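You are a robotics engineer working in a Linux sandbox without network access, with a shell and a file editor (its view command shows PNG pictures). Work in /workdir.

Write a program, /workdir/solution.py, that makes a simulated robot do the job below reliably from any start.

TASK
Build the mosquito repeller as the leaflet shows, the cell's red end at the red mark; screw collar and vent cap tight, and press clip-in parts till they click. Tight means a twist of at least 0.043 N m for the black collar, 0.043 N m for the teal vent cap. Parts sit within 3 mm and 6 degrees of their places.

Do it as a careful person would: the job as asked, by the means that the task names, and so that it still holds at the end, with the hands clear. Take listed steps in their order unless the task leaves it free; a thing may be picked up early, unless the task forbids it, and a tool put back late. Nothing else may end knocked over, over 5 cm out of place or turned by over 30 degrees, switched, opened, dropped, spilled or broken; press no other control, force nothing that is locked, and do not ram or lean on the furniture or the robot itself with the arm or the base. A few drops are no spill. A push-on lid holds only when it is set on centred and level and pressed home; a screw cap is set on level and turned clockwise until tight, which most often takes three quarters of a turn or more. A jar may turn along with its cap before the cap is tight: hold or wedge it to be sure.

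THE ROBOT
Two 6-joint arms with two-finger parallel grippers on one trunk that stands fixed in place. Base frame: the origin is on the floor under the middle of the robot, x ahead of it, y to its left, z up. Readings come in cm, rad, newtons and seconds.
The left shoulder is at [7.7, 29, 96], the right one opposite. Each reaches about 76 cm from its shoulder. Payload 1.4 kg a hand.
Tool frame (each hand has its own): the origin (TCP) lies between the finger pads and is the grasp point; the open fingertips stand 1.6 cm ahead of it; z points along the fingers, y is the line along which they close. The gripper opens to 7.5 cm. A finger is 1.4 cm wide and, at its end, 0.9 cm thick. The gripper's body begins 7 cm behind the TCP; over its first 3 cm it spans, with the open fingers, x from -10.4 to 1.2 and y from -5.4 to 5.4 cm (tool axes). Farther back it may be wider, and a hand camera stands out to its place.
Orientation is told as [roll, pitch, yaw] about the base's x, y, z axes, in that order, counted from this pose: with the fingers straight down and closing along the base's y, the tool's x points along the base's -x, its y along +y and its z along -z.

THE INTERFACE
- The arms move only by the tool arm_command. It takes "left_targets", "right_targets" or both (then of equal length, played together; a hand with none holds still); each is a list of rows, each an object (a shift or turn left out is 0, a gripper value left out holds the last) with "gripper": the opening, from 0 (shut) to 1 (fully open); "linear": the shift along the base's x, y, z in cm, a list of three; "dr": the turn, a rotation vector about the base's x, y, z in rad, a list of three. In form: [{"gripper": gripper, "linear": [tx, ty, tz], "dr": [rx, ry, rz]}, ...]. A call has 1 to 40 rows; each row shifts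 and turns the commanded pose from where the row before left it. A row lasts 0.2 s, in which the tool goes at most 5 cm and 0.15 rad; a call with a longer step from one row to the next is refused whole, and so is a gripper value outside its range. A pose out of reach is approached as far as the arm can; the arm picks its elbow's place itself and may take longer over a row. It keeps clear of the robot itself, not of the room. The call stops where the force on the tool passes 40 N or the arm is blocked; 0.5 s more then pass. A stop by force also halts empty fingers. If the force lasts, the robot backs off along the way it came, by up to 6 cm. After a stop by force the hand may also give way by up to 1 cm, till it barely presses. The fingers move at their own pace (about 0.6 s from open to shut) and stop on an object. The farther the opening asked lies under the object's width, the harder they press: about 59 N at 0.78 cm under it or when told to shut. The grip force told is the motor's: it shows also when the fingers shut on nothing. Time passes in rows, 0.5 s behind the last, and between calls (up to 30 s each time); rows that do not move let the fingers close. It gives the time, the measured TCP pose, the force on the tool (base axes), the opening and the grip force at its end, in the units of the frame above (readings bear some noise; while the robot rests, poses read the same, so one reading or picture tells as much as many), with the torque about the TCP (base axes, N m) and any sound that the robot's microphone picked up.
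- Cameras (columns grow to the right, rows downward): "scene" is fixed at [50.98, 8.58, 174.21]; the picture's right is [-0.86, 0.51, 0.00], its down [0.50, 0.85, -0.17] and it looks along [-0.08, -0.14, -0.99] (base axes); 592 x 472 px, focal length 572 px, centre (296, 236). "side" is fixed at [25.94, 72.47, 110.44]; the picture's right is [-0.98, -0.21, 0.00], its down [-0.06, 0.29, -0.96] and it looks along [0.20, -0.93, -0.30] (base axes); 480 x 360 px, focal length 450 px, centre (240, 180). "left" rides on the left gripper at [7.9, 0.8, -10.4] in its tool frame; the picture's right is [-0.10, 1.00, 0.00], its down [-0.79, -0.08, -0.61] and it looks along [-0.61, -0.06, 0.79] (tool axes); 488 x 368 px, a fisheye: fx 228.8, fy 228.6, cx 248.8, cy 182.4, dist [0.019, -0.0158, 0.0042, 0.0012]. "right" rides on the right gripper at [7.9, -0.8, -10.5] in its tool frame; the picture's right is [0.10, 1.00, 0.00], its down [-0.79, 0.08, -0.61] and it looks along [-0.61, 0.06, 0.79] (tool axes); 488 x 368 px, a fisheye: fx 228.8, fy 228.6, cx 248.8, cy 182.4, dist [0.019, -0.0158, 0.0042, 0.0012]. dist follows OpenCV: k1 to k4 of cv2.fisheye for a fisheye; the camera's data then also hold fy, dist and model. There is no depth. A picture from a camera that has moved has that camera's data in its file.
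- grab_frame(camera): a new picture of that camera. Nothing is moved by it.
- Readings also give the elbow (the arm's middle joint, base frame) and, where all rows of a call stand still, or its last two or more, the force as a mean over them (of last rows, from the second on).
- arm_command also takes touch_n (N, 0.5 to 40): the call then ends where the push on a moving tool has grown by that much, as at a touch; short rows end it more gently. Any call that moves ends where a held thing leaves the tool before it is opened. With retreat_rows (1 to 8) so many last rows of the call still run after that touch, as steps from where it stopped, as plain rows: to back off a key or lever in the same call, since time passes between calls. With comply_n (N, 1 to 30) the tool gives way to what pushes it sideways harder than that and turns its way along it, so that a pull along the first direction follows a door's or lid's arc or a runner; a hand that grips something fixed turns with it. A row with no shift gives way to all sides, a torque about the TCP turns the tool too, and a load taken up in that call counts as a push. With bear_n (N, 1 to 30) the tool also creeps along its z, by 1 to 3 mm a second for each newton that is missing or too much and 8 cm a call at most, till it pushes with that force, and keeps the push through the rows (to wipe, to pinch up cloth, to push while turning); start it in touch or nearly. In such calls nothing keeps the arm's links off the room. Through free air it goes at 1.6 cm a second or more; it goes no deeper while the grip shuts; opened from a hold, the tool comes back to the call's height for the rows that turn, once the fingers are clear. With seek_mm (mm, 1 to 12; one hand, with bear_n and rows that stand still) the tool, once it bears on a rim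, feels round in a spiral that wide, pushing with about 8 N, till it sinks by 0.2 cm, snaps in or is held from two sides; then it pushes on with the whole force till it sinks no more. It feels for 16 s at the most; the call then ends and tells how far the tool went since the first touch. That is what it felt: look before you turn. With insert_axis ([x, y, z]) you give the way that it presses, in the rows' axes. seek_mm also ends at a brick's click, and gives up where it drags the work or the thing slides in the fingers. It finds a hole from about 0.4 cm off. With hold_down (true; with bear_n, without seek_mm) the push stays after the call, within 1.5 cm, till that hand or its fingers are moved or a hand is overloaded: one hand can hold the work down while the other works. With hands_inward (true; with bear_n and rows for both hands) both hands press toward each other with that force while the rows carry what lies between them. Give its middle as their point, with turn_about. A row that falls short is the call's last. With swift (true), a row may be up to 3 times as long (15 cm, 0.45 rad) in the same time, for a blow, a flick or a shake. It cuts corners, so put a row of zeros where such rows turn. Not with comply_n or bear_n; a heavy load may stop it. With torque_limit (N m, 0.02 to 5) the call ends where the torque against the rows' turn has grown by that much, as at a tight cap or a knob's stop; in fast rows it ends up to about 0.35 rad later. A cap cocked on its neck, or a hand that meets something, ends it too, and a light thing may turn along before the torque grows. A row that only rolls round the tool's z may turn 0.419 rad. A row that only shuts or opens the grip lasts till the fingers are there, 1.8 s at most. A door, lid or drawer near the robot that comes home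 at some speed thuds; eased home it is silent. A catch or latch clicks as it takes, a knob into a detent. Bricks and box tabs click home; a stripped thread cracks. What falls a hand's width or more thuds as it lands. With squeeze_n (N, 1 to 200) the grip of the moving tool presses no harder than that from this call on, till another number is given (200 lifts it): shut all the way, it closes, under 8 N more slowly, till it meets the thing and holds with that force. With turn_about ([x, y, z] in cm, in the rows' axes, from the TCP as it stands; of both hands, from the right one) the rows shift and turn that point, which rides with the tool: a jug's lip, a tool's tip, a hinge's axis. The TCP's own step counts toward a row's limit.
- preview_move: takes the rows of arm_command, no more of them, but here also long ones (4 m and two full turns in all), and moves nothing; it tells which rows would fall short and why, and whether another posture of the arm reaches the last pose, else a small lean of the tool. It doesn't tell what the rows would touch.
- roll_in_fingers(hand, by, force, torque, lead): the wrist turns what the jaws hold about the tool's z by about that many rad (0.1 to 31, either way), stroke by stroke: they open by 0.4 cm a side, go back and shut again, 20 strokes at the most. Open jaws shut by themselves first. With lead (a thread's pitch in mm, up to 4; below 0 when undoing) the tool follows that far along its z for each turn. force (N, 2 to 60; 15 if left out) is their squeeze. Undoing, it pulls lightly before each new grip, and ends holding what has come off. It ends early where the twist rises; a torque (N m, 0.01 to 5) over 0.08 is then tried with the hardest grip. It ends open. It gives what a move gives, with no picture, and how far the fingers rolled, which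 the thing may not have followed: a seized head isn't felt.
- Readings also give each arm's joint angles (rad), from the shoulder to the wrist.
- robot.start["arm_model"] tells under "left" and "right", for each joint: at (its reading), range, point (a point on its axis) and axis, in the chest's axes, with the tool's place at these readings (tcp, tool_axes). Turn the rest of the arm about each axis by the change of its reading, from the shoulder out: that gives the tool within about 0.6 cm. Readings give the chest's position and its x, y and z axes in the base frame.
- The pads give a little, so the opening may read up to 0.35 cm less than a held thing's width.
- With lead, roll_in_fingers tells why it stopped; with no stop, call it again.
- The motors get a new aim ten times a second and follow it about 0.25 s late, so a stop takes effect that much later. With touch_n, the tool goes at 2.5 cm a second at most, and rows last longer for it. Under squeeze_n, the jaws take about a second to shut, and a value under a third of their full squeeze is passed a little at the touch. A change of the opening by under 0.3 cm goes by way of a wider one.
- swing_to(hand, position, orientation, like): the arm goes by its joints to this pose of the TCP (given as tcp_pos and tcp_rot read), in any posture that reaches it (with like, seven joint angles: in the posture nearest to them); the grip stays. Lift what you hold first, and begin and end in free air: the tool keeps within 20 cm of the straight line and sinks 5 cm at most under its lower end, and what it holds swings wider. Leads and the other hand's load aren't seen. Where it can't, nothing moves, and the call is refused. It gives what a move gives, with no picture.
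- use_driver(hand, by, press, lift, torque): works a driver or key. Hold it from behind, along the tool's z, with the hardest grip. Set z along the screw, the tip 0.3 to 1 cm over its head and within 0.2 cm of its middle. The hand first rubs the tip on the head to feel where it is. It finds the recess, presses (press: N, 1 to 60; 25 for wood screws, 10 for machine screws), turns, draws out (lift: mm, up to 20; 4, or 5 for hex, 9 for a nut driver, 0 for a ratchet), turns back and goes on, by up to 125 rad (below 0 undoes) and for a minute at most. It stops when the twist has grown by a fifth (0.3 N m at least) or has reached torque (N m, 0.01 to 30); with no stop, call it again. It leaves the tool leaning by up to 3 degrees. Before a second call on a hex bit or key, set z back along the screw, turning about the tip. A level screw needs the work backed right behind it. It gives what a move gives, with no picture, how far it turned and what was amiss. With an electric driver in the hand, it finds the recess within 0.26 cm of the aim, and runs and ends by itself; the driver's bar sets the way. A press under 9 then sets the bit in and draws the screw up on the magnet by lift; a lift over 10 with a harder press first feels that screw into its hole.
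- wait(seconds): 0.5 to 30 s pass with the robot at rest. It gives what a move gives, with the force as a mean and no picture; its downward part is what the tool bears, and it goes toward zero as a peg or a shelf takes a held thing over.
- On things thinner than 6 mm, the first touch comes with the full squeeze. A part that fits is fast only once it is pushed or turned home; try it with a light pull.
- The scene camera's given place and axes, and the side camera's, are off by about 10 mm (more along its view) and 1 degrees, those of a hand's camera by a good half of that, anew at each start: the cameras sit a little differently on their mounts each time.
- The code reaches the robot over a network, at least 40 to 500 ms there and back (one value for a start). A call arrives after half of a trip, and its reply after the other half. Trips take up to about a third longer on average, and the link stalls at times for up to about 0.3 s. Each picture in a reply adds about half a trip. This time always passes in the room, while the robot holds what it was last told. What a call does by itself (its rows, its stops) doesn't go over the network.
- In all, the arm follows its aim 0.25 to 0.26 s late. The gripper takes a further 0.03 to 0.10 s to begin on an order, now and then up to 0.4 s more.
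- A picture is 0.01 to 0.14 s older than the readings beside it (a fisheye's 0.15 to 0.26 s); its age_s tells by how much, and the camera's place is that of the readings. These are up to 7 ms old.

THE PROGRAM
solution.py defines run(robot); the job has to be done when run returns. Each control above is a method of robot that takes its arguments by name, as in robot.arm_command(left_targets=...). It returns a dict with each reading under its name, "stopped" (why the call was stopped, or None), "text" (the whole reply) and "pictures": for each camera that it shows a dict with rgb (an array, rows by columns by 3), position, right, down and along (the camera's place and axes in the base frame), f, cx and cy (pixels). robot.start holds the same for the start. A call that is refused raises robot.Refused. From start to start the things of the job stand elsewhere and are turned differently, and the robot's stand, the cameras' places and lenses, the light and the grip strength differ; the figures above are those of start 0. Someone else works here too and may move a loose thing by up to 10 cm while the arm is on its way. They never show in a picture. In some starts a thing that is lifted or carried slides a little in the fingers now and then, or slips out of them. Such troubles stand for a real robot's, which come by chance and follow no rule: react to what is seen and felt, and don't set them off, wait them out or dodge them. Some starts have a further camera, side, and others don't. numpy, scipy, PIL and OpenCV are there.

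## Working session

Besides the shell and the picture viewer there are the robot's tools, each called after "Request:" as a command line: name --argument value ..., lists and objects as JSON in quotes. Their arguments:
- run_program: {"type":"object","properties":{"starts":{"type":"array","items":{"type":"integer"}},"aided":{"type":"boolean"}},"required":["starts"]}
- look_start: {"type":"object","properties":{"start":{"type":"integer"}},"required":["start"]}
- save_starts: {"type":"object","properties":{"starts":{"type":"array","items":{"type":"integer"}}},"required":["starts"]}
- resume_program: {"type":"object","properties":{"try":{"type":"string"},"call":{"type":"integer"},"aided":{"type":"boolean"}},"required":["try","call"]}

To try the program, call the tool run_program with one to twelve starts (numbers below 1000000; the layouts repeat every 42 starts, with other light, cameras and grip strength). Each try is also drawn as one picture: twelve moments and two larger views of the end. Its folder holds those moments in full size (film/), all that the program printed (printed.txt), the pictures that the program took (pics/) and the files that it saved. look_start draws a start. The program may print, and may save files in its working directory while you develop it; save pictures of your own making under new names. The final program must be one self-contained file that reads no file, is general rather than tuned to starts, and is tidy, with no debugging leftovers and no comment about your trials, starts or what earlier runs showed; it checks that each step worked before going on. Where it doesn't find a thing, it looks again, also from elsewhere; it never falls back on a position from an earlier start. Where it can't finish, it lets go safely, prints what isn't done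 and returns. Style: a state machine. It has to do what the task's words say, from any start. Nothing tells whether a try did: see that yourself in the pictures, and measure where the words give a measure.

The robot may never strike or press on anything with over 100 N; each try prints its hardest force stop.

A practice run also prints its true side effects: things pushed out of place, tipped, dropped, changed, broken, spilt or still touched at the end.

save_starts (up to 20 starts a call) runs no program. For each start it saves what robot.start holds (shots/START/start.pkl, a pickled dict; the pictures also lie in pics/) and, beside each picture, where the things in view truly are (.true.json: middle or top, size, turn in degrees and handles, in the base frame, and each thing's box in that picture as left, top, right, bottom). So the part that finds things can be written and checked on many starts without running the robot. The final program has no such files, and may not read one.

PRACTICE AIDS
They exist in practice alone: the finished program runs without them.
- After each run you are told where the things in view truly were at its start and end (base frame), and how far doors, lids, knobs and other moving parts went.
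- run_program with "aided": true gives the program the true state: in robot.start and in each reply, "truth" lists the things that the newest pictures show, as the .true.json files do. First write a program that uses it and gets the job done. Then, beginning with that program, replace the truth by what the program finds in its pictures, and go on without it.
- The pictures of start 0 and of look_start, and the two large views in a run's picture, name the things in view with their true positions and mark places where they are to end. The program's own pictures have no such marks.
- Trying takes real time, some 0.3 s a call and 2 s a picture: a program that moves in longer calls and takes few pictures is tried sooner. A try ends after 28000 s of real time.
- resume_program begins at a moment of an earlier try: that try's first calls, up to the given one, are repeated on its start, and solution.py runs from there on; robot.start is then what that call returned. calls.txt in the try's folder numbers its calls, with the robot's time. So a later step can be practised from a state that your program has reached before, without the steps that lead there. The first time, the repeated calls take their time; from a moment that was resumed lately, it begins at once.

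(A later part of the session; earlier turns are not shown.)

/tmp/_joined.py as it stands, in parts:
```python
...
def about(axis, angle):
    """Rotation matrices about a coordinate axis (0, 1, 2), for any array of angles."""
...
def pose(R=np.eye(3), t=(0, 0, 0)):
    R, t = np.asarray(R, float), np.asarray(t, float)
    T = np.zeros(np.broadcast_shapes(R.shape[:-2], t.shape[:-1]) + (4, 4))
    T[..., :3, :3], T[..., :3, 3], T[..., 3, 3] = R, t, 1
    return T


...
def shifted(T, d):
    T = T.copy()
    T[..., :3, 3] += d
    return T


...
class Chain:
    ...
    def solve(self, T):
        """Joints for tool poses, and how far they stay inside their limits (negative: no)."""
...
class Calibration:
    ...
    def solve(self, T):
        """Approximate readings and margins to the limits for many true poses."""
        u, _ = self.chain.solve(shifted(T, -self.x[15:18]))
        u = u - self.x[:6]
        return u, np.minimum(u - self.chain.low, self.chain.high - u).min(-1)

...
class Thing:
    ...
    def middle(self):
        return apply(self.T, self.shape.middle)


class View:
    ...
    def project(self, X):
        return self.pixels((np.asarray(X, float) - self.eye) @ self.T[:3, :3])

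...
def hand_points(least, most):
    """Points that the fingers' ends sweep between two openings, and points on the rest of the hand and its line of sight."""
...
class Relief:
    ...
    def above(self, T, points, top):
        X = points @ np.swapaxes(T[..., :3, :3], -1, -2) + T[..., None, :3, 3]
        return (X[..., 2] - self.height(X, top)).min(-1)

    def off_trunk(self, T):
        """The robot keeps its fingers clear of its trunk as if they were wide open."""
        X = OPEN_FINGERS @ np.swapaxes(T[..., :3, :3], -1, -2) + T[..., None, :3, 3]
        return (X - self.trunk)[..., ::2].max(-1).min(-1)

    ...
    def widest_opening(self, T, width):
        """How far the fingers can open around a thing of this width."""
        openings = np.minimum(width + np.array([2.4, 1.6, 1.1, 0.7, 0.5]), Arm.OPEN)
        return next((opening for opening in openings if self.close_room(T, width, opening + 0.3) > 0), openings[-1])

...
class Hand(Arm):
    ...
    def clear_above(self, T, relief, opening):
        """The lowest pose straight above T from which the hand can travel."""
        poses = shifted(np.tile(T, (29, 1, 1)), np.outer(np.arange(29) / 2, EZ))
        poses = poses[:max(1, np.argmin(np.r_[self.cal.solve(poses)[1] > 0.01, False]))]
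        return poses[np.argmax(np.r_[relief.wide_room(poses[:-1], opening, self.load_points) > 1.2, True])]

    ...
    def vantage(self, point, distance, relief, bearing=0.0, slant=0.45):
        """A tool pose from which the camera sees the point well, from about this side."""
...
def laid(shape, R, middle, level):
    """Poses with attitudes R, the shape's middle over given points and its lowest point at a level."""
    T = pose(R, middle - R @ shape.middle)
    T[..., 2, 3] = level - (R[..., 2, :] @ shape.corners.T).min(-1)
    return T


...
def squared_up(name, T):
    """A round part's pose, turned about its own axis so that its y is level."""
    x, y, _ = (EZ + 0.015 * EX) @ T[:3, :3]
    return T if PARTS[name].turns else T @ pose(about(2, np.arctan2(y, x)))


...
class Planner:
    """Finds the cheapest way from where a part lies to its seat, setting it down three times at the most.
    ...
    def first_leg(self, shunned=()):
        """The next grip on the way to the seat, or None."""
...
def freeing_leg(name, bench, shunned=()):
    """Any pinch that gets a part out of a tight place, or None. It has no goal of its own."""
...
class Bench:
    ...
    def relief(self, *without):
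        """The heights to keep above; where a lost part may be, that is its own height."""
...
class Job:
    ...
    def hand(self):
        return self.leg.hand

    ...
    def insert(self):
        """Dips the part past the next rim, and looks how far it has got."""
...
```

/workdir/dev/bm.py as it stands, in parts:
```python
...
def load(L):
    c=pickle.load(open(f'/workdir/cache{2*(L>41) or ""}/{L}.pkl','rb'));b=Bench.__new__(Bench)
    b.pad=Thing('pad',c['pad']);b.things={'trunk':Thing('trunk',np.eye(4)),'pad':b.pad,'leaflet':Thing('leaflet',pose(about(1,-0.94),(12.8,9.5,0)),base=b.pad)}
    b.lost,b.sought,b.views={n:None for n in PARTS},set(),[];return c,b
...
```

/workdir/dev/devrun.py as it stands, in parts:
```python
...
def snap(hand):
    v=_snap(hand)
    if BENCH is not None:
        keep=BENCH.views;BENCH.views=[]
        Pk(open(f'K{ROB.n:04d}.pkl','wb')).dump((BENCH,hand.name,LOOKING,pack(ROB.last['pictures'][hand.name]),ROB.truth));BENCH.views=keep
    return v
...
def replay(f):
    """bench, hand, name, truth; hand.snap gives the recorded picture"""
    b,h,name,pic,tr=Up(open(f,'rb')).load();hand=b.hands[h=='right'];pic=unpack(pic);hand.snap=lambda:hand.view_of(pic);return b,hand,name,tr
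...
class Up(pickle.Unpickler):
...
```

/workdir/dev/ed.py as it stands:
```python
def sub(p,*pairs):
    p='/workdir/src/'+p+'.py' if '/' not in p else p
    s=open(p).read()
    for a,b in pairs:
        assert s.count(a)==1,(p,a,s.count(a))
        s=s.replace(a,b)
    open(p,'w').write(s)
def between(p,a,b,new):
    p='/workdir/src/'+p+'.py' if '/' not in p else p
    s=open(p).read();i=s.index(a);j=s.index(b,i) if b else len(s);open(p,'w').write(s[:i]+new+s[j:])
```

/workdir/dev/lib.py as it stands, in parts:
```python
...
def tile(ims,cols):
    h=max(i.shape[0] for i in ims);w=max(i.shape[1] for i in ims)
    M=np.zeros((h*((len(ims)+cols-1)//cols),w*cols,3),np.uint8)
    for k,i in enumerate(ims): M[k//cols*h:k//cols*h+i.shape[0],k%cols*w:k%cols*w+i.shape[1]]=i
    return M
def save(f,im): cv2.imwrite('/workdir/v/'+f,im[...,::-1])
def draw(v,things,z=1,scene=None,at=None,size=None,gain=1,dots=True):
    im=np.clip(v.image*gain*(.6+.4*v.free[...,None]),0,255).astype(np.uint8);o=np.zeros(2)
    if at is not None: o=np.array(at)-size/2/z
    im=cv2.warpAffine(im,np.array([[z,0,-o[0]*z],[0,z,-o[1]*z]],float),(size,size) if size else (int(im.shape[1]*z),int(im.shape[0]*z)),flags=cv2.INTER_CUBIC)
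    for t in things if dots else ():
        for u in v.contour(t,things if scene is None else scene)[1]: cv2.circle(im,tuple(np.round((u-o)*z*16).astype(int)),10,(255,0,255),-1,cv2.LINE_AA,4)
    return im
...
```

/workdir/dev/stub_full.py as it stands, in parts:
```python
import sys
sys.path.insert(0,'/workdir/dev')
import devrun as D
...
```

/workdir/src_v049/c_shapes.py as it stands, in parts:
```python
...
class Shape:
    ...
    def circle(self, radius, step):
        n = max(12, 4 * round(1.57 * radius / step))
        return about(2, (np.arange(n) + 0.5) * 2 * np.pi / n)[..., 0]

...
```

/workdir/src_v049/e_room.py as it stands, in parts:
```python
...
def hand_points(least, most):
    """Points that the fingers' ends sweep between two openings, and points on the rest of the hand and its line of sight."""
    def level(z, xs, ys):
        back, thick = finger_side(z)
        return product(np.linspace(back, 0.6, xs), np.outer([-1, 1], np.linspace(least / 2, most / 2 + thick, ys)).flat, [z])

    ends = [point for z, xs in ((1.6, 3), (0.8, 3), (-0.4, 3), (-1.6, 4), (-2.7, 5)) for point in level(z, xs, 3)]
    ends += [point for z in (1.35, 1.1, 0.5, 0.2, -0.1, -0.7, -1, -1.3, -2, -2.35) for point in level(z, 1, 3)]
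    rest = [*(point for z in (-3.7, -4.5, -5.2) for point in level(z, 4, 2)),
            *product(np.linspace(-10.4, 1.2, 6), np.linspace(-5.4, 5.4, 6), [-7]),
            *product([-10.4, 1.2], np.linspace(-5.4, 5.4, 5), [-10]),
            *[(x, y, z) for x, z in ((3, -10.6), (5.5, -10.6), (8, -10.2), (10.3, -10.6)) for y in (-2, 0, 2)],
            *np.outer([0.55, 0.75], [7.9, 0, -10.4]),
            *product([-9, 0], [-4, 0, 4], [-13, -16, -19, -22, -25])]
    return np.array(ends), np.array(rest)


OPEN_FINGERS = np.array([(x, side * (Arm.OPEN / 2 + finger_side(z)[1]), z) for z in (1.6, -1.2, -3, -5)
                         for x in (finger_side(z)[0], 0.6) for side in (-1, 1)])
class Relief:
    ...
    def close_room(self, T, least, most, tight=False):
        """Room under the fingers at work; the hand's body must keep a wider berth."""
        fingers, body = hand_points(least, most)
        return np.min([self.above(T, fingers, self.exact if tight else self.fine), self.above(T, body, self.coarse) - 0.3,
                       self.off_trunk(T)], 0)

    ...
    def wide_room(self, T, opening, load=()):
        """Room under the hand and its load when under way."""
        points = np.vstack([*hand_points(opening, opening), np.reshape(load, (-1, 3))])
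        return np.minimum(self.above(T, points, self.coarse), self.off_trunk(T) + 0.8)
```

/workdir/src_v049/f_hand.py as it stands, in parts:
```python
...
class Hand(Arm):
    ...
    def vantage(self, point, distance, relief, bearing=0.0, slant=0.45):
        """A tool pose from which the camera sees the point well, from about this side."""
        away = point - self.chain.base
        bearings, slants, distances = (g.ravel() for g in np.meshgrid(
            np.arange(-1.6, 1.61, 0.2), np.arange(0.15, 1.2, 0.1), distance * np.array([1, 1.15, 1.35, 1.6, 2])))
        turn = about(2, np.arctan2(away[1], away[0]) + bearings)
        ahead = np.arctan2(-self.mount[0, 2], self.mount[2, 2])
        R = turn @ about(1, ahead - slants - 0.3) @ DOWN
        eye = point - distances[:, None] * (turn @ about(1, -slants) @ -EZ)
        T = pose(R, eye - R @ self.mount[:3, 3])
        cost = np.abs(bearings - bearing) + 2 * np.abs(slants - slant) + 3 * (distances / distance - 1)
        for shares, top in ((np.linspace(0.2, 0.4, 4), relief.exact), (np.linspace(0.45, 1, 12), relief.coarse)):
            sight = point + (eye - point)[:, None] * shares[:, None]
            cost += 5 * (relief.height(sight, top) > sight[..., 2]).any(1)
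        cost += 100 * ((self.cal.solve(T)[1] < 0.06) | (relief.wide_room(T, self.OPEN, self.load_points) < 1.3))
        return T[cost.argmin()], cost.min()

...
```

```bash
cd /workdir; uptime; ps aux --sort=-%cpu | head -5 | cut -c1-200; python3 dev/sm.py 049; for s in 958 927 947 950 955 956; do stat -c '%y' runs/049_start$s/ck0000.pkl runs/049_start$s/log.txt | cut -c12-19 | tr '\n' ' '; echo $s; done
```

```text
 03:50:08 up 11:30,  0 users,  load average: 0.35, 0.18, 0.27
USER       PID %CPU %MEM    VSZ   RSS TTY      STAT START   TIME COMMAND
root         1  0.7  0.3  70184 15028 ?        S<Ll Dec21   5:26 /process_api --firecracker-init --addr 0.0.0.0:2024 --max-ws-buffer-size 32768 --block-local-connections --log-vsock-port 5002 --contro
root      9131  0.6  0.0      0     0 ?        I    02:34   0:30 [kdamond.0]
root      8403  0.0  0.0      0     0 ?        I    02:09   0:01 [kworker/1:1-cgroup_pidlist_destroy]
== 927 L3
slide_foot | cell#56: rs lF R | cover#134: rs lF +snap R | lens#194: rs26 lF P C~ P +snap R | button#293: rs lF P +snap R | refill#364: rs30 lF C^ R | holder#440: lF +snap R | collar#473: rs lF screw R | wick#601: rs50 lF40 C^ R | shell#684: ls40 lF P +snap R | ring#764: rs lF +snap R | cap#827: lF +pop screw R H +snap FINISH#909
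== 947 L23
slide_foot | cell#52: rs lF R | cover#144: rs lF +snap R | lens#207: rs lF P +snap R | button#272: lF P +snap R | refill#312: rs lF R | holder#382: lF +snap R | collar#420: rs lF screw R | wick#548: rF50 C~ C^*2 R | shell#633: lF C~ P +snap R | ring#705: lF C^ C~ +snap +pop R H +snap | cap#776: lF +pop screw R H +snap FINISH#849
== 950 L26
?lens | cell#33: rs lF !stopped in row 4 (left <left arm did not get through: stopped in row 4 (left hand): > lF !stopped in row 4 (left <left arm did not get through: stopped in row 4 (left hand): > lF !stopped in row 4 (left <left arm did not get through: stopped in row 4 (left hand): > lF C^ R | cover#204: rs lF +snap R | lens#262: rF P +snap R | button#307: lF P +snap R | refill#350: rs lF R | holder#423: lF +snap R | collar#455: rs lF screw R | wick#562: rF50 R | shell#616: ls30 lF P +snap R | ring#696: rfree aside rs40 lF P +snap R | cap#799: lF +pop screw R H +snap FINISH#872
== 955 L31
?cover | cell#33: rs lF C^ R ?cover*3 | cover#131: rs26 <fingers missed cell cover> rs lF P +snap R ?lens <lamp lens is not where it was> ?lens*3 <lamp lens is not where it was> ?lens*2 <lamp lens is not where it was> ?lens*2 <lamp lens is not where it was> ?lens*2 <lamp lens is not where it was> ?lens*2 <lamp lens is not where it was> <SKIP lens> ?lens | button#375: lF P C~*3 P C~ P C~ P C~ P C~ P R H +snap | refill#578: lF C^*2 R | holder#643: lF P +snap R | collar#682: lF C^ screw R | wick#788: lF R | shell#833: lF P +snap R | ring#896: lF <fingers missed heating ring> lF +pop +snap,pop R H +snap H +pop H +snap H*2 +pop H +snap H*2 +snap | cap#1098: lF +pop screw R H +snap FINISH#1169
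== 956 L32
slide_foot | cell#53: rs lF R | cover#125: rs lF <no longer in its place: cell cover> lF26 C~ +snap R +pop H +snap | lens#247: rs40 lF P +snap R | button#323: ls30 <fingers missed button cap> rs40*2 lF P +snap R | refill#468: rs40 lF C^ R | holder#558: rs lF C^ P +snap R | collar#645: rs50 lF screw R | wick#759: rF30 R | shell#809: rs lF +snap R | ring#890: rs lF C +snap^ R | cap#972: lF28 +pop screw R H +snap FINISH#1048
== 958 L34
slide_foot | cell#52: rs lF R | cover#120: rfree29 aside !stopped in row 4 (right <right arm did not get through: stopped in row 4 (right hand)> ?cover*6 <CLEAR #177> ?wick | wick#183: rfree aside ?cover*3 | cover#221: rfree <no longer in its place: wick> ?cover*3 rfree aside ?cover*3 <CLEAR #291> | collar#297: rfree aside ?cover*3 | cover#333: rfree aside ?cover*3 rfree aside ?cover*3 lfree noloc aside ?cover rs30 <CLEAR #483> noloc*2 ?cap <vent cap is not where it was> rs30 lF noloc*3 +snap R +pop H <no longer in its place: heating ring> ?ring*2 H +snap ?lens | lens#599: rF C~ +snap R | button#657: lF noloc P +snap R ?refill | refill#701: lF noloc*2 R ?holder | holder#752: lF <no longer in its place: heating ring> ?ring*3 noloc C~ +snap R | collar#825: lF screw R | wick#910: rs rF40 <fingers missed wick> rs rF40 <fingers missed wick> rF40 <fingers missed wick> rs rF40 <fingers missed wick> rs lF40 R ?shell | shell#1200: lF +snap R ?ring*2 | ring#1255: lF C~ <LIMIT>
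02:46:52 03:46:53 958
02:46:30 03:26:12 927
02:46:31 03:25:00 947
02:46:53 03:24:21 950
02:46:31 03:33:11 955
02:46:31 03:29:14 956
```

```bash
cd /workdir && grep -n "lens\|SKIP" runs/049_start955/log.txt | cut -c1-150 | head -40; for r in runs/04[0-6]_start* runs/03[5-9]_start*; do s=${r##*start}; if [ $((s%42)) = 31 ]; then echo $r; grep -n "lens" $r/log.txt | head -6 | cut -c1-150; fi; done; sed -n 1,75p runs/049_start958/log.txt | cut -c1-130
```

```text
20:  search lens None 
21:the lamp lens is not where it was
23:  search lens None 
24:  search lens 0.78 [-2.3 -1.5 -1.9] tilt 90/180 yaw -138/167.0
25:  search lens None 
26:the lamp lens is not where it was
28:  search lens None 
29:  search lens None 
30:the lamp lens is not where it was
32:  search lens None 
33:  search lens None 
34:the lamp lens is not where it was
36:  search lens None 
37:  search lens None 
38:the lamp lens is not where it was
40:  search lens None 
41:  search lens None 
42:the lamp lens is not where it was
44:SKIP lens
45:  search lens None 
runs/041_start703
runs/042_start745
8:  search lens 0.10 [-0.3 -0.3 -0.0] tilt 180/180 yaw 178/167.0
9:the lamp lens is not where it was
14:Not done: lamp lens
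runs/043_start787
2:PICK #45 lens left stop tilt=25 19.33
6:no grip takes the lamp lens to its place
8:no grip takes the lamp lens to its place
10:no grip takes the lamp lens to its place
12:PICK #84 lens right free tilt=23 1.87
14:PICK #113 lens right stop tilt=40 17.54
runs/044_start31
SURVEY #0
SLIDE_FOOT #26
PICK #52 cell right stop tilt=0 5.30
PICK #76 cell left final tilt=1 1.78
RELEASE #104 [0.4 -0.9 3.0] r1.1/0.9 err [0.2 -0.1 0.0] t91 2.28 -0.09 z1.6-3.8 t90 y-1
  seen cell 2 0.89 rise 0.18 2.20 -0.04 z1.1-3.7 t90 y0
PICK #120 cover right free tilt=29 2.21
PUT_ASIDE #130
   !! stopped in row 4 (right hand): the held thing left the tool
the right arm did not get through: stopped in row 4 (right hand): the held thing left the tool; the commanded pose is now the meas
RECOVER #137
  search cover 0.69 [-4.8 -3.4 0.5] tilt 90/90 yaw -28/-67.0
  search cover 0.80 [-4.7 -3.5 0.5] tilt 90/90 yaw 7/-67.0
  search cover 0.77 [-4.7 -3.5 0.6] tilt 89/90 yaw 0/-67.0
  search cover 0.73 [-4.5 -3.6 0.6] tilt 90/90 yaw 0/-67.0
  search cover 0.74 [-4.6 -3.7 0.6] tilt 89/90 yaw 6/-67.0
  search cover 0.77 [-4.7 -3.8 0.7] tilt 89/90 yaw -0/-67.0
CLEAR #177
  search wick 1.30 [-1.6 -3.8 0.5] tilt 0/0 yaw -23/-88.0
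PICK #183 wick right free tilt=0 0.16
PUT_ASIDE #193
  search cover 0.74 [-4.7 -3.7 0.7] tilt 89/90 yaw 1/-67.0
  search cover 0.75 [-4.9 -3.8 0.8] tilt 89/90 yaw 4/-67.0
  search cover 0.77 [-5.0 -3.8 0.9] tilt 89/90 yaw 2/-67.0
PICK #221 cover right free tilt=0 0.49
no longer in its place: wick
RECOVER #224
  search cover 0.73 [-4.8 -4.0 0.9] tilt 89/90 yaw 1/-67.0
  search cover 0.76 [-4.9 -3.9 0.9] tilt 89/90 yaw 1/-67.0
  search cover 0.77 [-5.0 -4.0 1.0] tilt 89/90 yaw 2/-67.0
PICK #250 cover right free tilt=0 0.49
PUT_ASIDE #263
  search cover 0.78 [-3.2 -1.8 0.7] tilt 89/90 yaw 120/76.0
  search cover 0.77 [-3.4 -2.1 0.8] tilt 89/90 yaw 118/76.0
  search cover 0.76 [-3.6 -2.2 0.9] tilt 89/90 yaw 117/76.0
CLEAR #291
PICK #297 collar right free tilt=0 0.16
PUT_ASIDE #306
  search cover 0.78 [-3.3 -1.8 1.0] tilt 89/90 yaw 117/77.0
  search cover 0.77 [-3.4 -2.0 1.1] tilt 89/90 yaw 115/77.0
  search cover 0.75 [-3.6 -2.1 1.2] tilt 89/90 yaw 114/77.0
PICK #333 cover right free tilt=0 0.48
PUT_ASIDE #343
  search cover 0.72 [-3.2 0.7 0.9] tilt 89/90 yaw 88/-60.0
  search cover 0.74 [-3.2 0.6 1.1] tilt 89/90 yaw 90/-60.0
  search cover 0.75 [-3.2 0.5 1.2] tilt 89/90 yaw 92/-60.0
PICK #370 cover right free tilt=0 0.59
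PUT_ASIDE #380
  search cover 0.74 [-2.8 2.1 0.5] tilt 162/162 yaw -106/76.0
  search cover 0.86 [-2.9 2.0 0.8] tilt 163/162 yaw -106/76.0
  search cover 0.92 [-2.8 2.2 0.7] tilt 160/162 yaw -106/76.0
PICK #407 cover left free tilt=10 1.23
  #411 look l NOLOC [0.0 -0.0 0.1 -0.0 -0.0 -0.0] cover 0.96 [0.0 -5.9 0.0 -0.2 0.2 2.3]
PUT_ASIDE #426
  search cover 0.94 [-3.4 0.6 0.5] tilt 180/180 yaw -106/77.0
PICK #443 cover right stop tilt=30 15.27
CLEAR #483
  #488 look l NOLOC [0.0 -0.0 0.0 -0.0 -0.0 -0.0]
  #491 look l NOLOC [-0.0 -0.0 -0.0 -0.0 0.0 0.0]
  search cap None 
the vent cap is not where it was
RECOVER #491
PICK #506 cover right stop tilt=30 8.10
PICK #532 cover left final tilt=0 1.62
  #536 look l NOLOC [-0.2 -0.2 -0.0 -0.0 0.0 -0.0] cover 1.07 [-3.8 -2.2 0.1 -0.0 0.0 2.4]
  #544 look l NOLOC [-0.0 0.0 -0.0 0.0 0.0 0.0] cover 0.86 [0.0 -1.1 0.1 -0.0 0.0 -0.5]
  #552 look l NOLOC [0.1 0.0 -0.0 -0.0 -0.0 0.0] foot 1.00 [-11.4 -3.3 -0.0 -0.0 0.1 1.5] held 1.16 [0.5 0.1 -0.1 0.0 -0.3 0.0]
   !!  heard: snap
RELEASE #561 [0.3 -0.6 0.4] r1.1/1.2 err [0.6 -0.8 -0.4] t1 2.20 -0.04 z1.9-3.9 t1 y-1
   !!  heard: pop
PRESS_HOME #564
no longer in its place: heating ring
RECOVER #567
  search ring 0.82 [3.2 -2.9 0.0] tilt 0/0 yaw 63/-116.0
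  search ring 0.80 [2.7 -2.9 0.0] tilt 0/0 yaw 63/-116.0grep: runs/044_start31/log.txt: No such file or directory
```

```bash
cd /workdir && cat src/h_find.py
```

```text
# ---------------------------------------------------------------- finding parts

RESTING = spread(0.3, 0.3, 0.01, 0.002, 0.002, 0.2)
LEANING = spread(0.3, 0.3, 0.3, 0.2, 0.2, 0.2)
VIEW_SLACK = spread(*[0.03] * 3, *[0.0001] * 3)


def over(platform, X, inset=0.0):
    """Which points lie over the pad or the foot."""
    return (np.abs((X[..., :2] - platform.T[:2, 3]) @ platform.T[:2, :2]) < platform.shape.corners[:, :2].max(0) - inset).all(-1)


def laid(shape, R, middle, level):
    """Poses with attitudes R, the shape's middle over given points and its lowest point at a level."""
    T = pose(R, middle - R @ shape.middle)
    T[..., 2, 3] = level - (R[..., 2, :] @ shape.corners.T).min(-1)
    return T


def trust(view, X):
    return np.minimum(1.0, (22 / norm(X - view.eye, axis=-1)) ** 2)


class Search:
    """Looks for one part in some views: colour tells where, and edges tell exactly how it lies.

    The part may lie on the table or on a platform: the pad, or the foot with what is fitted to it.
    """

    def __init__(self, name, views, scene, platform=None):
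        self.name, self.shape, self.part = name, SHAPES[name], PARTS[name]
        self.scene = [thing for thing in scene if thing.name != name]
        self.platform, self.on_foot = platform, platform and platform.name == "foot"
        self.top = FOOT_TOP if self.on_foot else PAD_TOP
        parts = [thing for thing in self.scene if thing.name in PARTS
                 and (platform not in (thing, thing.base) or not self.on_foot or thing.shape.colour == self.shape.colour)]
        self.leaflets = [thing for thing in scene if thing.name == "leaflet"]
        self.all = [(view, blanked, blanked.without(self.leaflets)) for view in views for blanked in [view.without(parts)]]
        self.near = self.all
        skin = self.shape.skin[self.shape.skin[:, 7] != UNKNOWN]
        self.skin = skin[np.random.default_rng(0).permutation(len(skin))[:100]]

    def behind_leaflet(self, X, inset=0.0):
        x, y, z = np.moveaxis(apply(inverse(self.leaflets[0].T), X), -1, 0)
        return (z < 0.8 * inset - 1) & (np.abs(y) < 19)

    def peaks(self, grid, count):
        """Where on the table the views agree that there is something of the part's colour."""
        level = np.where(over(self.platform, grid), self.top, 0)
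        size = np.sort(np.ptp(self.shape.corners, axis=0))
        score = -1
        for height in (0.5 * size[0], min(2, 0.7 * np.ptp(self.shape.corners[:, 2]))):
            X = grid + (level + height)[..., None] * EZ
            votes, voters = 0, 0.2
            for _, _, view in self.all:
                uv, weight = view.project(X), trust(view, X)
                votes, voters = votes + weight * view.likeness(uv, self.shape.colour), voters + weight * view.shows(uv)
            score = np.maximum(score, votes / voters)
        score, peaks = cv2.GaussianBlur(score, (0, 0), 0.25 * size[1] / (grid[1, 0, 0] - grid[0, 0, 0])), []
        score[self.behind_leaflet(grid, 0.5 * size[0])] = -1
        while len(peaks) < count and score.max() > (0 if peaks and self.shape.colour in VIVID else -0.25):
            peaks.append(grid.reshape(-1, 3)[score.argmax()])
            score[norm(grid - peaks[-1], axis=-1) < self.shape.radius + 0.5] = -1
        return peaks

    def focus(self, point):
        order = np.argsort([norm(view.eye - point) + 99 * ~view.shows(view.project(point + 2 * EZ)) for _, view, _ in self.all])
        self.near = [self.all[k] for k in order[:4]]

    def scores(self, poses, edges=1.0):
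        """For many poses: how well skin colours and edges fit, on average over the views."""
        turn, shift = np.swapaxes(poses[:, :3, :3], 1, 2), poses[:, None, :3, 3]
        X, normals = self.skin[:, :3] @ turn + shift, self.skin[:, 3:6] @ turn
        total = weights = 0
        for _, view, coloured in self.near:
            facing = np.maximum(normals @ unit(view.eye - X[0].mean(0)), 0)
            score = 4 * (coloured.likeness(view.project(X), self.skin[:, 7].astype(int)) * facing) @ self.skin[:, 6] / self.skin[:, 6].sum()
            if edges:
                eyes = ((view.eye - shift) @ poses[:, :3, :3])[:, 0]
                points, along, _, _, _, shown = self.shape.outline(eyes, 1 + len(self.shape.edges) // 110)
                uv = view.project(points @ turn + shift)
                tangent = view.project((points + 0.05 * along) @ turn + shift) - uv
                score += 2 * edges * (view.edginess(uv, tangent) * shown).mean(1)
            total, weights = total + trust(view, X[0, 0]) * score, weights + trust(view, X[0, 0])
        return total / weights

    def climb(self, poses, starts, sigma, plan):
        """Random searches that narrow down, one from each start. Returns their scores and poses, best first.

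        The plan gives for each round how many searches go on, the tries of each, and the weight of edges.
        """
        rng, best = np.random.default_rng(0), np.atleast_2d(starts)
        for k, (searches, count, edges) in enumerate(plan):
            steps = rng.normal(size=(min(searches, len(best)), count, len(sigma))) * sigma * 0.68 ** k
            tries = best[:searches, None] + steps * (np.arange(count) > 0)[:, None]
            scores = self.scores(poses(tries.reshape(-1, len(sigma))), edges).reshape(-1, count)
            order = np.argsort(-scores.max(1))
            best, scores = tries[order, scores.argmax(1)[order]], scores.max(1)[order]
        return list(zip(scores, poses(best)))

    def resting(self, rest, point, level, near):
        def poses(p):
            return laid(self.shape, about(2, p[:, 2]) @ rest, np.c_[p[:, :2], 0 * p[:, 0]], level)
        yaws = YAWS if abs(rest[2, 2]) < 0.99 or self.part.turns == 1 else YAWS[:8 if self.part.turns else 1]
        plan = [(16, 12, 0), (16, 12, 0), (16, 12, 1), (8, 16, 1), (4, 20, 1), (3, 20, 1)]
        return self.climb(poses, [(*point[:2], yaw) for yaw in yaws], np.array([near, near, 0.25]), plan)

    def leaning(self, T):
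        """Searches for poses that are tipped out of pose T."""
        def poses(p):
            R = Rotation.from_rotvec(p[:, 3:]).as_matrix()
            return pose(R, p[:, :3] - R @ self.shape.middle)
        tips = [np.eye(3), *(rotation(0.5 * axis) for axis in about(2, YAWS[::2])[..., 0])]
        starts = [np.r_[apply(T, self.shape.middle), rotation_vector(tip @ T[:3, :3])] for tip in tips]
        plan = [(9, 20, 0), (9, 20, 1), (6, 24, 1), (4, 30, 1), (3, 30, 1), (2, 30, 1)]
        return self.climb(poses, starts, np.array([0.4] * 3 + [0.15] * 3), plan)

    def guesses(self, peak):
        """Poses around a peak that fit: (pose, covariance, how odd it would be)."""
        radius, rests = self.shape.radius, self.part.rests
        near = 0.3 + 0.15 * radius
        levels = [TABLE] * int(~over(self.platform, peak, 2 * near)) + [TABLE + self.top] * int(over(self.platform, peak, -2 * near))
        found = [(score, T, RESTING, 0.03 * (rest is not rests[0]))
                 for rest, level in product(rests, levels) for score, T in self.resting(rest, peak, level, near)[:2]]
        by_rim = over(self.platform, peak, -radius - 1) and not over(self.platform, peak, radius)
        by_leaflet = peak[0] + radius > self.platform.T[0, 3] + LEAFLET_X
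        if self.on_foot or (by_rim or by_leaflet) and self.name != "foot":
            usual, best = found[0][1], max(found, key=lambda guess: guess[0])[1]
            for start in [usual] + [best] * (not self.alike(usual, best)):
                start = shifted(start, (0.4 if start[2, 3] < TABLE + self.top - 0.1 else -0.4) * EZ)
                found += [(score, T, LEANING, 0.1) for score, T in self.leaning(start)]
        found.sort(key=lambda guess: -guess[0])
        chosen = []
        for score, T, cov, odd in found:
            for like in self.lookalikes(T, cov is LEANING) if score > found[0][0] - 0.25 else ():
                if not any(cov is kind and self.alike(like, other) for other, kind, _ in chosen):
                    chosen.append((like, cov, odd + 0.06 * (cov is LEANING and like[2, 2] < -0.3)))
        return chosen

    def alike(self, A, B):
        twins = A @ like_turns(self.name) if self.part.turns else aligned(self.name, A, B)[None]
        return norm(apply(A, self.shape.middle) - apply(B, self.shape.middle)) < 0.5 and np.abs(twins - B)[:, :3, :3].max((1, 2)).min() < 0.25

    def lookalikes(self, T, leaning):
        """Poses that fill nearly the same space."""
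        turns = about(2, {"shell": [0, QUARTER], "refill": [0, QUARTER], "foot": [0, np.pi]}.get(self.name, [0]))
        if leaning and self.name != "cover" or abs(T[2, 2]) < 0.2:
            turns = [*turns, *(INVERTED @ turns)]
        centre = np.mean(self.shape.hulls[0], 0)
        likes = T @ pose(np.array(turns), centre - np.array(turns) @ centre)
        if self.part.rests is PLUG_RESTS and abs(T[2, 2]) < 0.5 and not leaning:
            likes = np.vstack([likes, pose(about(2, np.arctan2(T[1, 2], T[0, 2])) @ np.array([LYING, PROPPED]), T[:3, 3])])
        level = apply(T, self.shape.corners)[:, 2].min()
        return likes if leaning else laid(self.shape, likes[:, :3, :3], likes[:, :3] @ [*self.shape.middle, 1], level)

    def trial(self, T, cov, odd):
        thing = Thing(self.name, T, cov, level=cov is not LEANING)
        views = [view.moved(view.T, VIEW_SLACK) for view, _, _ in self.near]
        if self.name == "ring":
            adjust(views, [thing], [thing], self.scene, (4, 3))
            (thing.T, pins), thing.cov = turned_to_silver(thing, views), cov
            odd -= np.clip(0.3 * pins, -0.1, 0.2)
        edges = adjust(views, [thing], [thing, *views], self.scene, ROUGH[2 if self.shape.radius > 3 else 4:])[self.name]
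        views = [near[2].moved(view.T) for near, view in zip(self.near, views)]
        odd += 0.5 * self.behind_leaflet(apply(thing.T, self.shape.corners)).any()
        if self.shape.colour == WHITE:
            odd += max(halo(thing, views, self.scene) - 0.2, 0)
        return thing, edges, colour_match(thing, views, self.scene), odd

    def rated(self, trials):
        """The trials' things with their ratings, best first."""
        most_edges, most_area = (max(least, *(trial[k][1] for trial in trials)) for k, least in ((1, 0.3 * len(self.shape.edges)), (2, 100)))
        for thing, edges, colour, odd in trials:
            thing.rating = 1.3 * (edges[0] - 0.35 * edges[1]) / most_edges + colour[0] / (most_area ** 0.3 * max(colour[1], 100) ** 0.7) - odd
        return sorted((trial[0] for trial in trials), key=lambda thing: -thing.rating)

    def run(self, grid, known=None):
        """Candidates over a grid of table points, best first. A known pose gets the benefit of the doubt."""
        found = []
        if known and not (known.snug or known.base or self.on_foot):
            self.focus(known.middle)
            found = self.rated([self.trial(known.T, RESTING if known.level else LEANING, 0.05 * (not known.level) - 0.08 * (known.lead > 0.2) + 0.03)])
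            if found[0].rating > 1 and known.lead > 0.2:
                return found
        if self.part.hollow and not self.on_foot:
            hollow = self.platform.T[:3, 3] + [*self.part.hollow[:2], 0]
            if norm(grid - hollow, axis=-1).min() < 1:
                self.focus(hollow)
                T = self.resting(self.part.rests[0], hollow, TABLE + PAD_TOP - self.part.hollow[2], 0.03)[0][1]
                found = self.rated([self.trial(T, spread(0.05, 0.05, 0.01, 0.005, 0.005, 0.2), -0.15)]) + found
                found[0].snug = True
                if found[0].rating > SURE:
                    return found[:1]
        for k, peak in enumerate(self.peaks(grid, 5)):
            self.focus(peak)
            here = self.rated([self.trial(*guess) for guess in self.guesses(peak)])
            found += here
            if max(thing.rating for thing in found) > (FOUND if k > 1 else SURE if self.shape.colour in VIVID else 1):
                break
        return sorted(found, key=lambda thing: -thing.rating)


def colour_match(thing, views, scene):
    """The summed likeness of a thing's visible skin, and that skin's area (px)."""
    skins = [(view, *view.skin(thing, scene)) for view in views]
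    return np.sum([(view.likeness(uv, colours) @ area, area.sum()) for view, uv, colours, area in skins], 0)


def halo(thing, views, scene):
    """From 0 to 1: how much the thing's colour goes on beyond its outline."""
    total, count = 0, 10
    for view in views:
        _, uv, normal, kind = view.contour(thing, scene)
        beyond = (uv + 4 * normal)[kind == OUTLINE]
        shown = view.shows(beyond)
        total, count = total + (view.likeness(beyond, thing.shape.colour) + 0.4) @ shown, count + shown.sum()
    return total / count


def turned_to_silver(ring, views):
    """The ring's pose with its x through the silver tabs and pins, and how clearly the pins show there as bright specks."""
    turns = about(2, np.arange(72) * np.pi / 72)
    tabs = np.array([(r, y, 2.2) for r in (-1.15, -0.9, 0.9, 1.15) for y in (-0.08, 0.08)]) @ turns.transpose(0, 2, 1)
    pins = np.array([(r, 0, z) for r in (-1, 1) for z in (0.05, 0.2)]) @ turns.transpose(0, 2, 1)
    tab_score, pin_score = np.zeros((2, len(turns)))
    for view in views:
        eye, weight = apply(inverse(ring.T), view.eye), trust(view, ring.middle) ** 2 / len(views)
        if unit(eye)[2] > 0.3:
            uv = view.project(apply(ring.T, tabs))
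            blue, shown = view.sample(uv) @ [-1, 0, 1] / (view.sample(uv).sum(-1) + 10), view.shows(uv)
            tab_score += weight * ((blue - np.median(blue[shown]) if shown.any() else 0 * blue) * shown).sum(1)
        if abs(unit(eye)[2]) < 0.7:
            uv, light = view.project(apply(ring.T, pins)), np.log(view.image[..., 2] + 12)
            specks = cv2.dilate(cv2.morphologyEx(light, cv2.MORPH_TOPHAT, np.ones((7, 7))), np.ones((3, 3)))
            shown = view.shows(uv) & ~ring.shape.hides((pins + 0.25 * unit(eye)).reshape(-1, 3), eye).reshape(uv.shape[:2])
            pin_score += weight * ((np.minimum(view.sample(uv, specks), 0.8) - 0.15) * shown).sum(1)
    k = (tab_score + 0.3 * pin_score).argmax()
    return ring.T @ pose(turns[k]), pin_score[k]


def rating(thing, views, scene):
    """How well a thing fits the views as it stands: about 1 if it is there, below 0 if not."""
    matched, seen = adjust(views, [thing], [], scene, [2])[thing.name]
    likeness, area = colour_match(thing, views, scene)
    return 1.3 * (matched - 0.35 * seen) / max(seen, 1) + likeness / max(area, 1)
```

```bash
cd /workdir/dev && sed -n 17,46p ../runs/049_start955/log.txt | grep RECOVER | tr '\n' ' '; ls ../runs/049_start955/K0[23]* | sed 's/.*K//' | tr '\n' ' '; grep -n "trunk" ../src/c_shapes.py; cat > _t.py <<'E'
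import sys;sys.path.insert(0,'/workdir/dev')
from devrun import *
ims=[]
fs=[f for f in sorted(glob.glob('/workdir/runs/049_start955/K0*.pkl')) if 215<int(f[-8:-4])<290][:12]
for f in fs:
    b,h,name,tr=replay(f);v=h.snap();p=np.array(tr['lens']['centre'])-tr['pad']['centre']+b.pad.middle
    im=draw(v,[],1);u=v.project(p);cv2.circle(im,tuple(u.astype(int)),14,(255,0,255),1);cv2.putText(im,f[-8:-4]+h.name,(5,20),0,.6,(255,255,0),1);ims.append(cv2.resize(im,None,fx=.7,fy=.7))
    print(f[-8:-4],np.round(v.eye,1),np.round(p,1),b.lost,'lens' in b.things and np.round(b.things['lens'].middle,1))
save('a.png',tile(ims,4))
E
OMP_NUM_THREADS=1 python3 _t.py
```

```text
RECOVER #227 RECOVER #255 RECOVER #283 RECOVER #311 RECOVER #339 RECOVER #367 0200.pkl 0210.pkl 0213.pkl 0217.pkl 0222.pkl 0233.pkl 0236.pkl 0239.pkl 0242.pkl 0246.pkl 0249.pkl 0252.pkl 0255.pkl 0261.pkl 0264.pkl 0267.pkl 0270.pkl 0274.pkl 0277.pkl 0280.pkl 0283.pkl 0289.pkl 0292.pkl 0295.pkl 0298.pkl 0302.pkl 0305.pkl 0308.pkl 0311.pkl 0317.pkl 0320.pkl 0323.pkl 0326.pkl 0330.pkl 0333.pkl 0336.pkl 0339.pkl 0345.pkl 0348.pkl 0351.pkl 0354.pkl 0358.pkl 0361.pkl 0364.pkl 0367.pkl 0372.pkl 0375.pkl 0378.pkl 0381.pkl 0388.pkl 0391.pkl 156:    "trunk": Shape(BLACK, 20).box((-12, -44, 81), (17, 44, 86.5))
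0217 [27.3 25.7 90.8] [ 18.9 -14.3  75.8] {} [ 18.8 -14.4  75.8]
0222 [27.2 25.7 90.4] [ 18.9 -14.3  75.8] {} [ 18.8 -14.4  75.8]
0233 [ 17.7 -10.7 104.8] [ 18.9 -14.3  75.8] {'lens': array([ 18.75, -14.36,  75.8 ])} False
0236 [ 24.1 -10.6 104.8] [ 18.9 -14.3  75.8] {'lens': array([ 18.75, -14.36,  75.8 ])} False
0239 [ 21.9 -14.2 104.7] [ 18.9 -14.3  75.8] {'lens': array([ 18.75, -14.36,  75.8 ])} False
0242 [ 20.8 -20.6 104.7] [ 18.9 -14.3  75.8] {'lens': array([ 18.75, -14.36,  75.8 ])} False
0246 [ 28.8  20.2 104.7] [ 18.9 -14.3  75.8] {'lens': array([ 18.75, -14.36,  75.8 ])} False
0249 [ 20.8  28.6 106.2] [ 18.9 -14.3  75.8] {'lens': array([ 18.75, -14.36,  75.8 ])} False
0252 [ 36.   13.9 104.7] [ 18.9 -14.3  75.8] {'lens': array([ 18.75, -14.36,  75.8 ])} False
0255 [ 34.6  34.2 104.8] [ 18.9 -14.3  75.8] {'lens': array([ 18.75, -14.36,  75.8 ])} False
0261 [ 19.2 -16.3 104.7] [ 18.9 -14.3  75.8] {'lens': array([ 18.67, -14.45,  75.61])} False
0264 [ 20.4 -14.9 104.7] [ 18.9 -14.3  75.8] {'lens': array([ 18.67, -14.45,  75.61])} False
```

View /workdir/v/a.png

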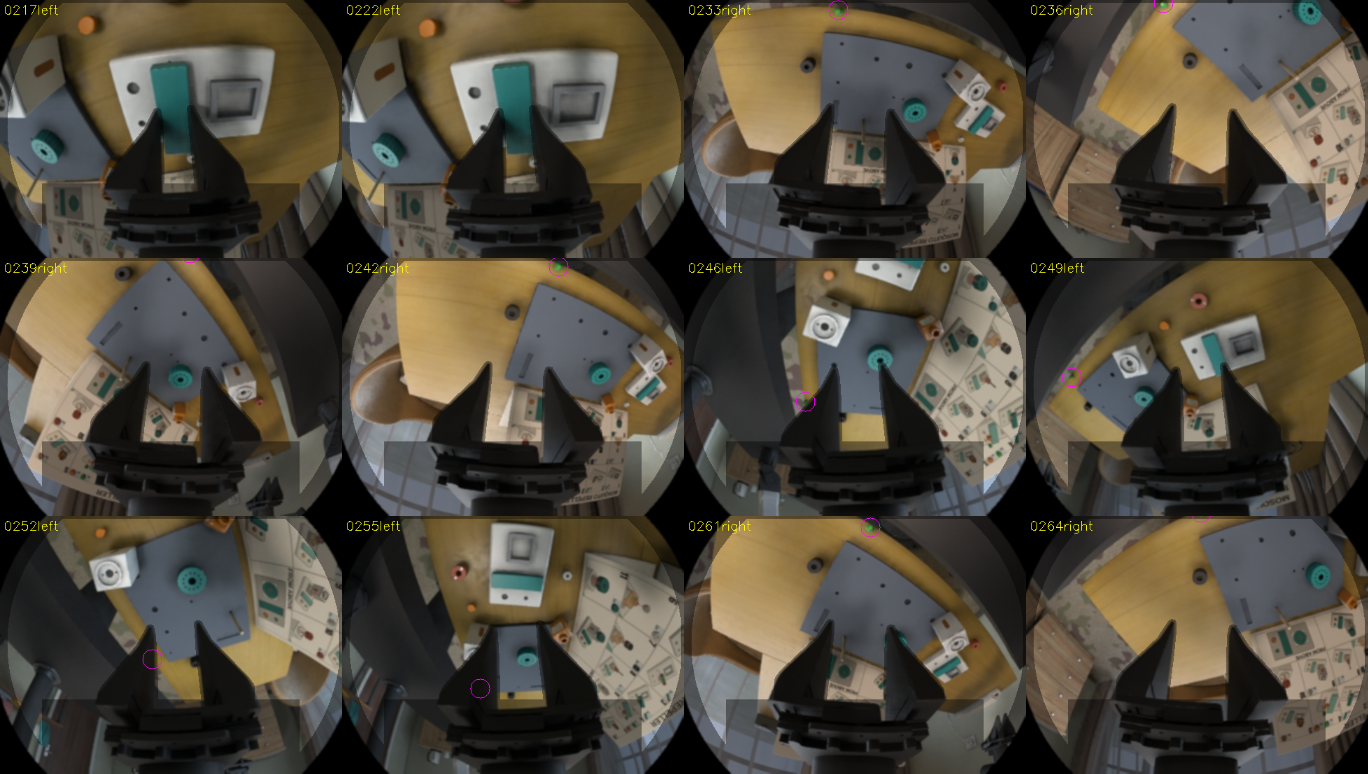

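```bash
cd /workdir/dev && cat > _e.py <<'E'
from ed import *
sub('f_hand',("np.arange(0.15, 1.2, 0.1), distance","np.arange(-0.65, 1.2, 0.1), distance"),
("+ 3 * (distances / distance - 1)\n","+ 3 * (distances / distance - 1) + 2 * (slants < 0.1)\n"))
E
python3 _e.py; cat > _t.py <<'E'
import sys;sys.path.insert(0,'/workdir/dev')
from devrun import *
b,h,name,tr=replay('/workdir/runs/049_start955/K0222.pkl')
job,state,n,truth=Up(open(sorted(f for f in glob.glob('/workdir/runs/049_start955/ck*') if int(f[-8:-4])<=227)[-2],'rb')).load()
print(state,n,job.todo[0]);b=job.bench;t=b.things.get('lens');print(t and t.T, b.things['trunk'].T[:3,3],[h.cal.x[15:18] for h in b.hands])
r=b.relief();h=b.hands[1]
for bearing,slant in [s for p in SIDES for s in p]:
    t0=time.time();T,c=h.vantage(t.middle,19,r,bearing,slant);print(np.round((T@h.mount)[:3,3],1),np.round(T[:3,2],2),round(c,1),round(time.time()-t0,2))
t.T=laid(t.shape,INVERTED,t.middle,TABLE)
for dx in (0,.3,-.3):
  for tx in (-.5,0,.5):
    b.things['trunk'].T=pose(t=(tx,0,0));T0=t.T;t.T=shifted(T0,dx*EX)
    l=freeing_leg('lens',b);print(dx,tx,l and (np.round((squared_up('lens',t.T)@l.grip)[:3,2:].T,2).tolist(),round(l.width,2),round(l.cost,1)));t.T=T0
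E
OMP_NUM_THREADS=1 python3 _t.py; sed -n 156,159p ../src/c_shapes.py
```

```text
release 224 cover
[[ -1.    -0.01  -0.    18.75]
 [ -0.01   1.     0.   -14.36]
 [  0.     0.    -1.    76.6 ]
 [  0.     0.     0.     1.  ]] [ 2.    0.49 -0.  ] [array([ 2.  ,  0.49, -0.16]), array([ 0.46,  0.4 , -0.09])]
[ 23.3 -13.   94.2] [-0.54 -0.16 -0.83] 3.4 0.07
[ 23.3 -13.   94.2] [-0.54 -0.16 -0.83] 5.1 0.05
[ 23.3 -13.   94.2] [-0.54 -0.16 -0.83] 5.3 0.05
[ 23.2 -15.8  94.2] [-0.54  0.17 -0.83] 4.2 0.05
[ 23.3 -13.   94.2] [-0.54 -0.16 -0.83] 4.9 0.05
[ 23.3 -13.   94.2] [-0.54 -0.16 -0.83] 3.5 0.05
0 -0.5 None
0 0 None
0 0.5 None
0.3 -0.5 None
0.3 0 None
0.3 0.5 None
-0.3 -0.5 None
-0.3 0 None
-0.3 0.5 None
    "trunk": Shape(BLACK, 20).box((-12, -44, 81), (17, 44, 86.5))
    .box((1.5, -34.5, 86), (13.2, -23.5, 115)).box((1.5, 23.5, 86), (13.2, 34.5, 115)),
    "leaflet": Shape(WHITE, 1.5).box((0, -21.5, -0.1), (33, 21.5, 0)),
    "pad": pad_shape(),
```

```bash
cd /workdir/dev && cat > _t.py <<'E'
import sys;sys.path.insert(0,'/workdir/dev')
from devrun import *
job,state,n,truth=Up(open('/workdir/runs/049_start955/ck0224.pkl','rb')).load()
b=job.bench;t=b.things['lens'];h=b.hands[1];b.things['trunk'].T=pose(t=h.cal.x[15:18]*[1,1,0])
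r=b.relief('lens');print(r.trunk)
for yaw in (0,.3,-.3,.6):
  for tl in (10,20,30,40,50):
    R=about(2,yaw)@about(1,np.radians(tl))@DOWN;T=pose(R,np.r_[t.middle[:2],75.5]-FINGERTIP*R[:,2])
    f,body=hand_points(1.2,1.7)
    print(yaw,tl,np.round([r.above(T,f,r.exact),r.above(T,body,r.coarse)-.3,r.off_trunk(T),h.cal.solve(T)[1],h.cal.solve(shifted(T,3*EZ))[1]],2))
for bold in (0,1): print(Planner('lens',b,bold).first_leg())
print(freeing_leg('lens',b))
E
OMP_NUM_THREADS=1 python3 _t.py
```

```text
[ 17.76  44.4  115.7 ]
0 10 [ 0.4  -3.34  0.4   0.64  0.67]
0 20 [ 0.29 -2.94  0.43  0.79  0.77]
0 30 [-0.02 -2.79  0.47  0.74  0.63]
0 40 [-0.77 -3.23  0.53  0.57  0.49]
0 50 [-1.77 -5.3   0.61  0.4   0.33]
0.3 10 [ 0.4  -5.98 -0.95  0.7   0.73]
0.3 20 [ 0.29 -2.94 -0.92  0.83  0.71]
0.3 30 [-0.12 -2.79 -0.88  0.65  0.56]
0.3 40 [-0.8  -2.42 -0.82  0.48  0.4 ]
0.3 50 [-1.77 -4.49 -0.75  0.3   0.23]
-0.3 10 [ 0.4  -5.98 -0.95  0.57  0.6 ]
-0.3 20 [ 0.29 -2.94 -0.92  0.68  0.7 ]
-0.3 30 [-0.12 -2.79 -0.88  0.81  0.74]
-0.3 40 [-0.8  -3.23 -0.82  0.7   0.61]
-0.3 50 [-1.77 -5.3  -0.75  0.54  0.47]
0.6 10 [-10.9   -5.98  -2.12   0.73   0.76]
0.6 20 [-10.79  -6.11  -2.1    0.79   0.68]
0.6 30 [-10.7   -3.25  -2.06   0.6    0.51]
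0.6 40 [-10.61  -2.42  -2.01   0.42   0.34]
0.6 50 [-10.54  -4.49  -1.95   0.23   0.17]
None
None
None
```

```bash
cd /workdir/dev && cat > _e.py <<'E'
from ed import *
sub('e_room',("points on the rest of the hand and its line of sight.","points on the rest of the hand."),
("            *np.outer([0.55, 0.75], [7.9, 0, -10.4]),\n",""),
("OPEN_FINGERS = np","LINE_OF_SIGHT = np.outer([0.55, 0.75], [7.9, 0, -10.4])\nOPEN_FINGERS = np"),
("""self.above(T, body, self.coarse) - 0.3,
                       self.off_trunk(T)], 0)""","""self.above(T, body, self.coarse) - 0.3,
                       self.above(T, LINE_OF_SIGHT, self.exact if tight else self.coarse) - 0.3, self.off_trunk(T)], 0)"""),
("*hand_points(opening, opening), np.reshape","*hand_points(opening, opening), LINE_OF_SIGHT, np.reshape"))
E
python3 _e.py; cat > _t.py <<'E'
import sys;sys.path.insert(0,'/workdir/dev')
from devrun import *
job,state,n,truth=Up(open('/workdir/runs/049_start955/ck0224.pkl','rb')).load()
b=job.bench;t=b.things['lens'];h=b.hands[1]
for tx in (0,.46,.9,1.3):
    b.things['trunk'].T=pose(t=(tx,0,0))
    l=freeing_leg('lens',b);print(tx,l and (l.hand.name,np.round((squared_up('lens',t.T)@l.grip)[:3,1:].T,2).tolist(),round(l.width,2),round(l.cost,1)))
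    if l:
        r=b.relief();T=squared_up('lens',t.T)@l.grip;print('  hover',np.round(h.clear_above(shifted(T,2*EZ),r,2)[:3,3],1),b.relief('lens').widest_opening(T,l.width))
E
OMP_NUM_THREADS=1 python3 _t.py; sed -n 75,200p ../runs/049_start958/log.txt | grep -A3 -B1 "wick" | cut -c1-140 | head -90
```

```text
0 ('left', [[-0.01, 1.0, -0.0], [-0.34, -0.01, -0.94], [19.3, -14.36, 77.53]], np.float64(0.68), np.float64(2.2))
  hover [ 19.3 -14.4  89. ] 1.1762176755145077
0.46 None
0.9 None
1.3 None
  seen collar 2 0.93 rise -0.08 -3.58 0.05 z6.3-8.5 t0 y124
PICK #910 wick right stop tilt=15 26.17
PICK #939 wick right final tilt=40 20.86
the fingers missed the wick
RECOVER #959
PICK #968 wick right stop tilt=1 25.23
PICK #996 wick right final tilt=40 21.84
the fingers missed the wick
RECOVER #1017
PICK #1026 wick right final tilt=40 23.87
the fingers missed the wick
RECOVER #1047
PICK #1057 wick right stop tilt=1 25.74
PICK #1086 wick right final tilt=40 24.85
the fingers missed the wick
RECOVER #1108
PICK #1118 wick right stop tilt=1 25.21
PICK #1146 wick left final tilt=40 21.33
RELEASE #1185 [-1.2 -1.9 -0.4] r0.7/1.1 err [0.9 -0.4 -0.7] t2 -3.50 0.00 z2.4-10.9 t179 y-126
  seen wick 2 0.92 rise -0.17 -3.55 -0.08 z2.4-10.9 t180 y-126
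  search shell 1.09 [2.6 -3.3 0.3] tilt 0/0 yaw 90/-88.0
PICK #1200 shell left final tilt=0 0.32
   !!  heard: snap
```

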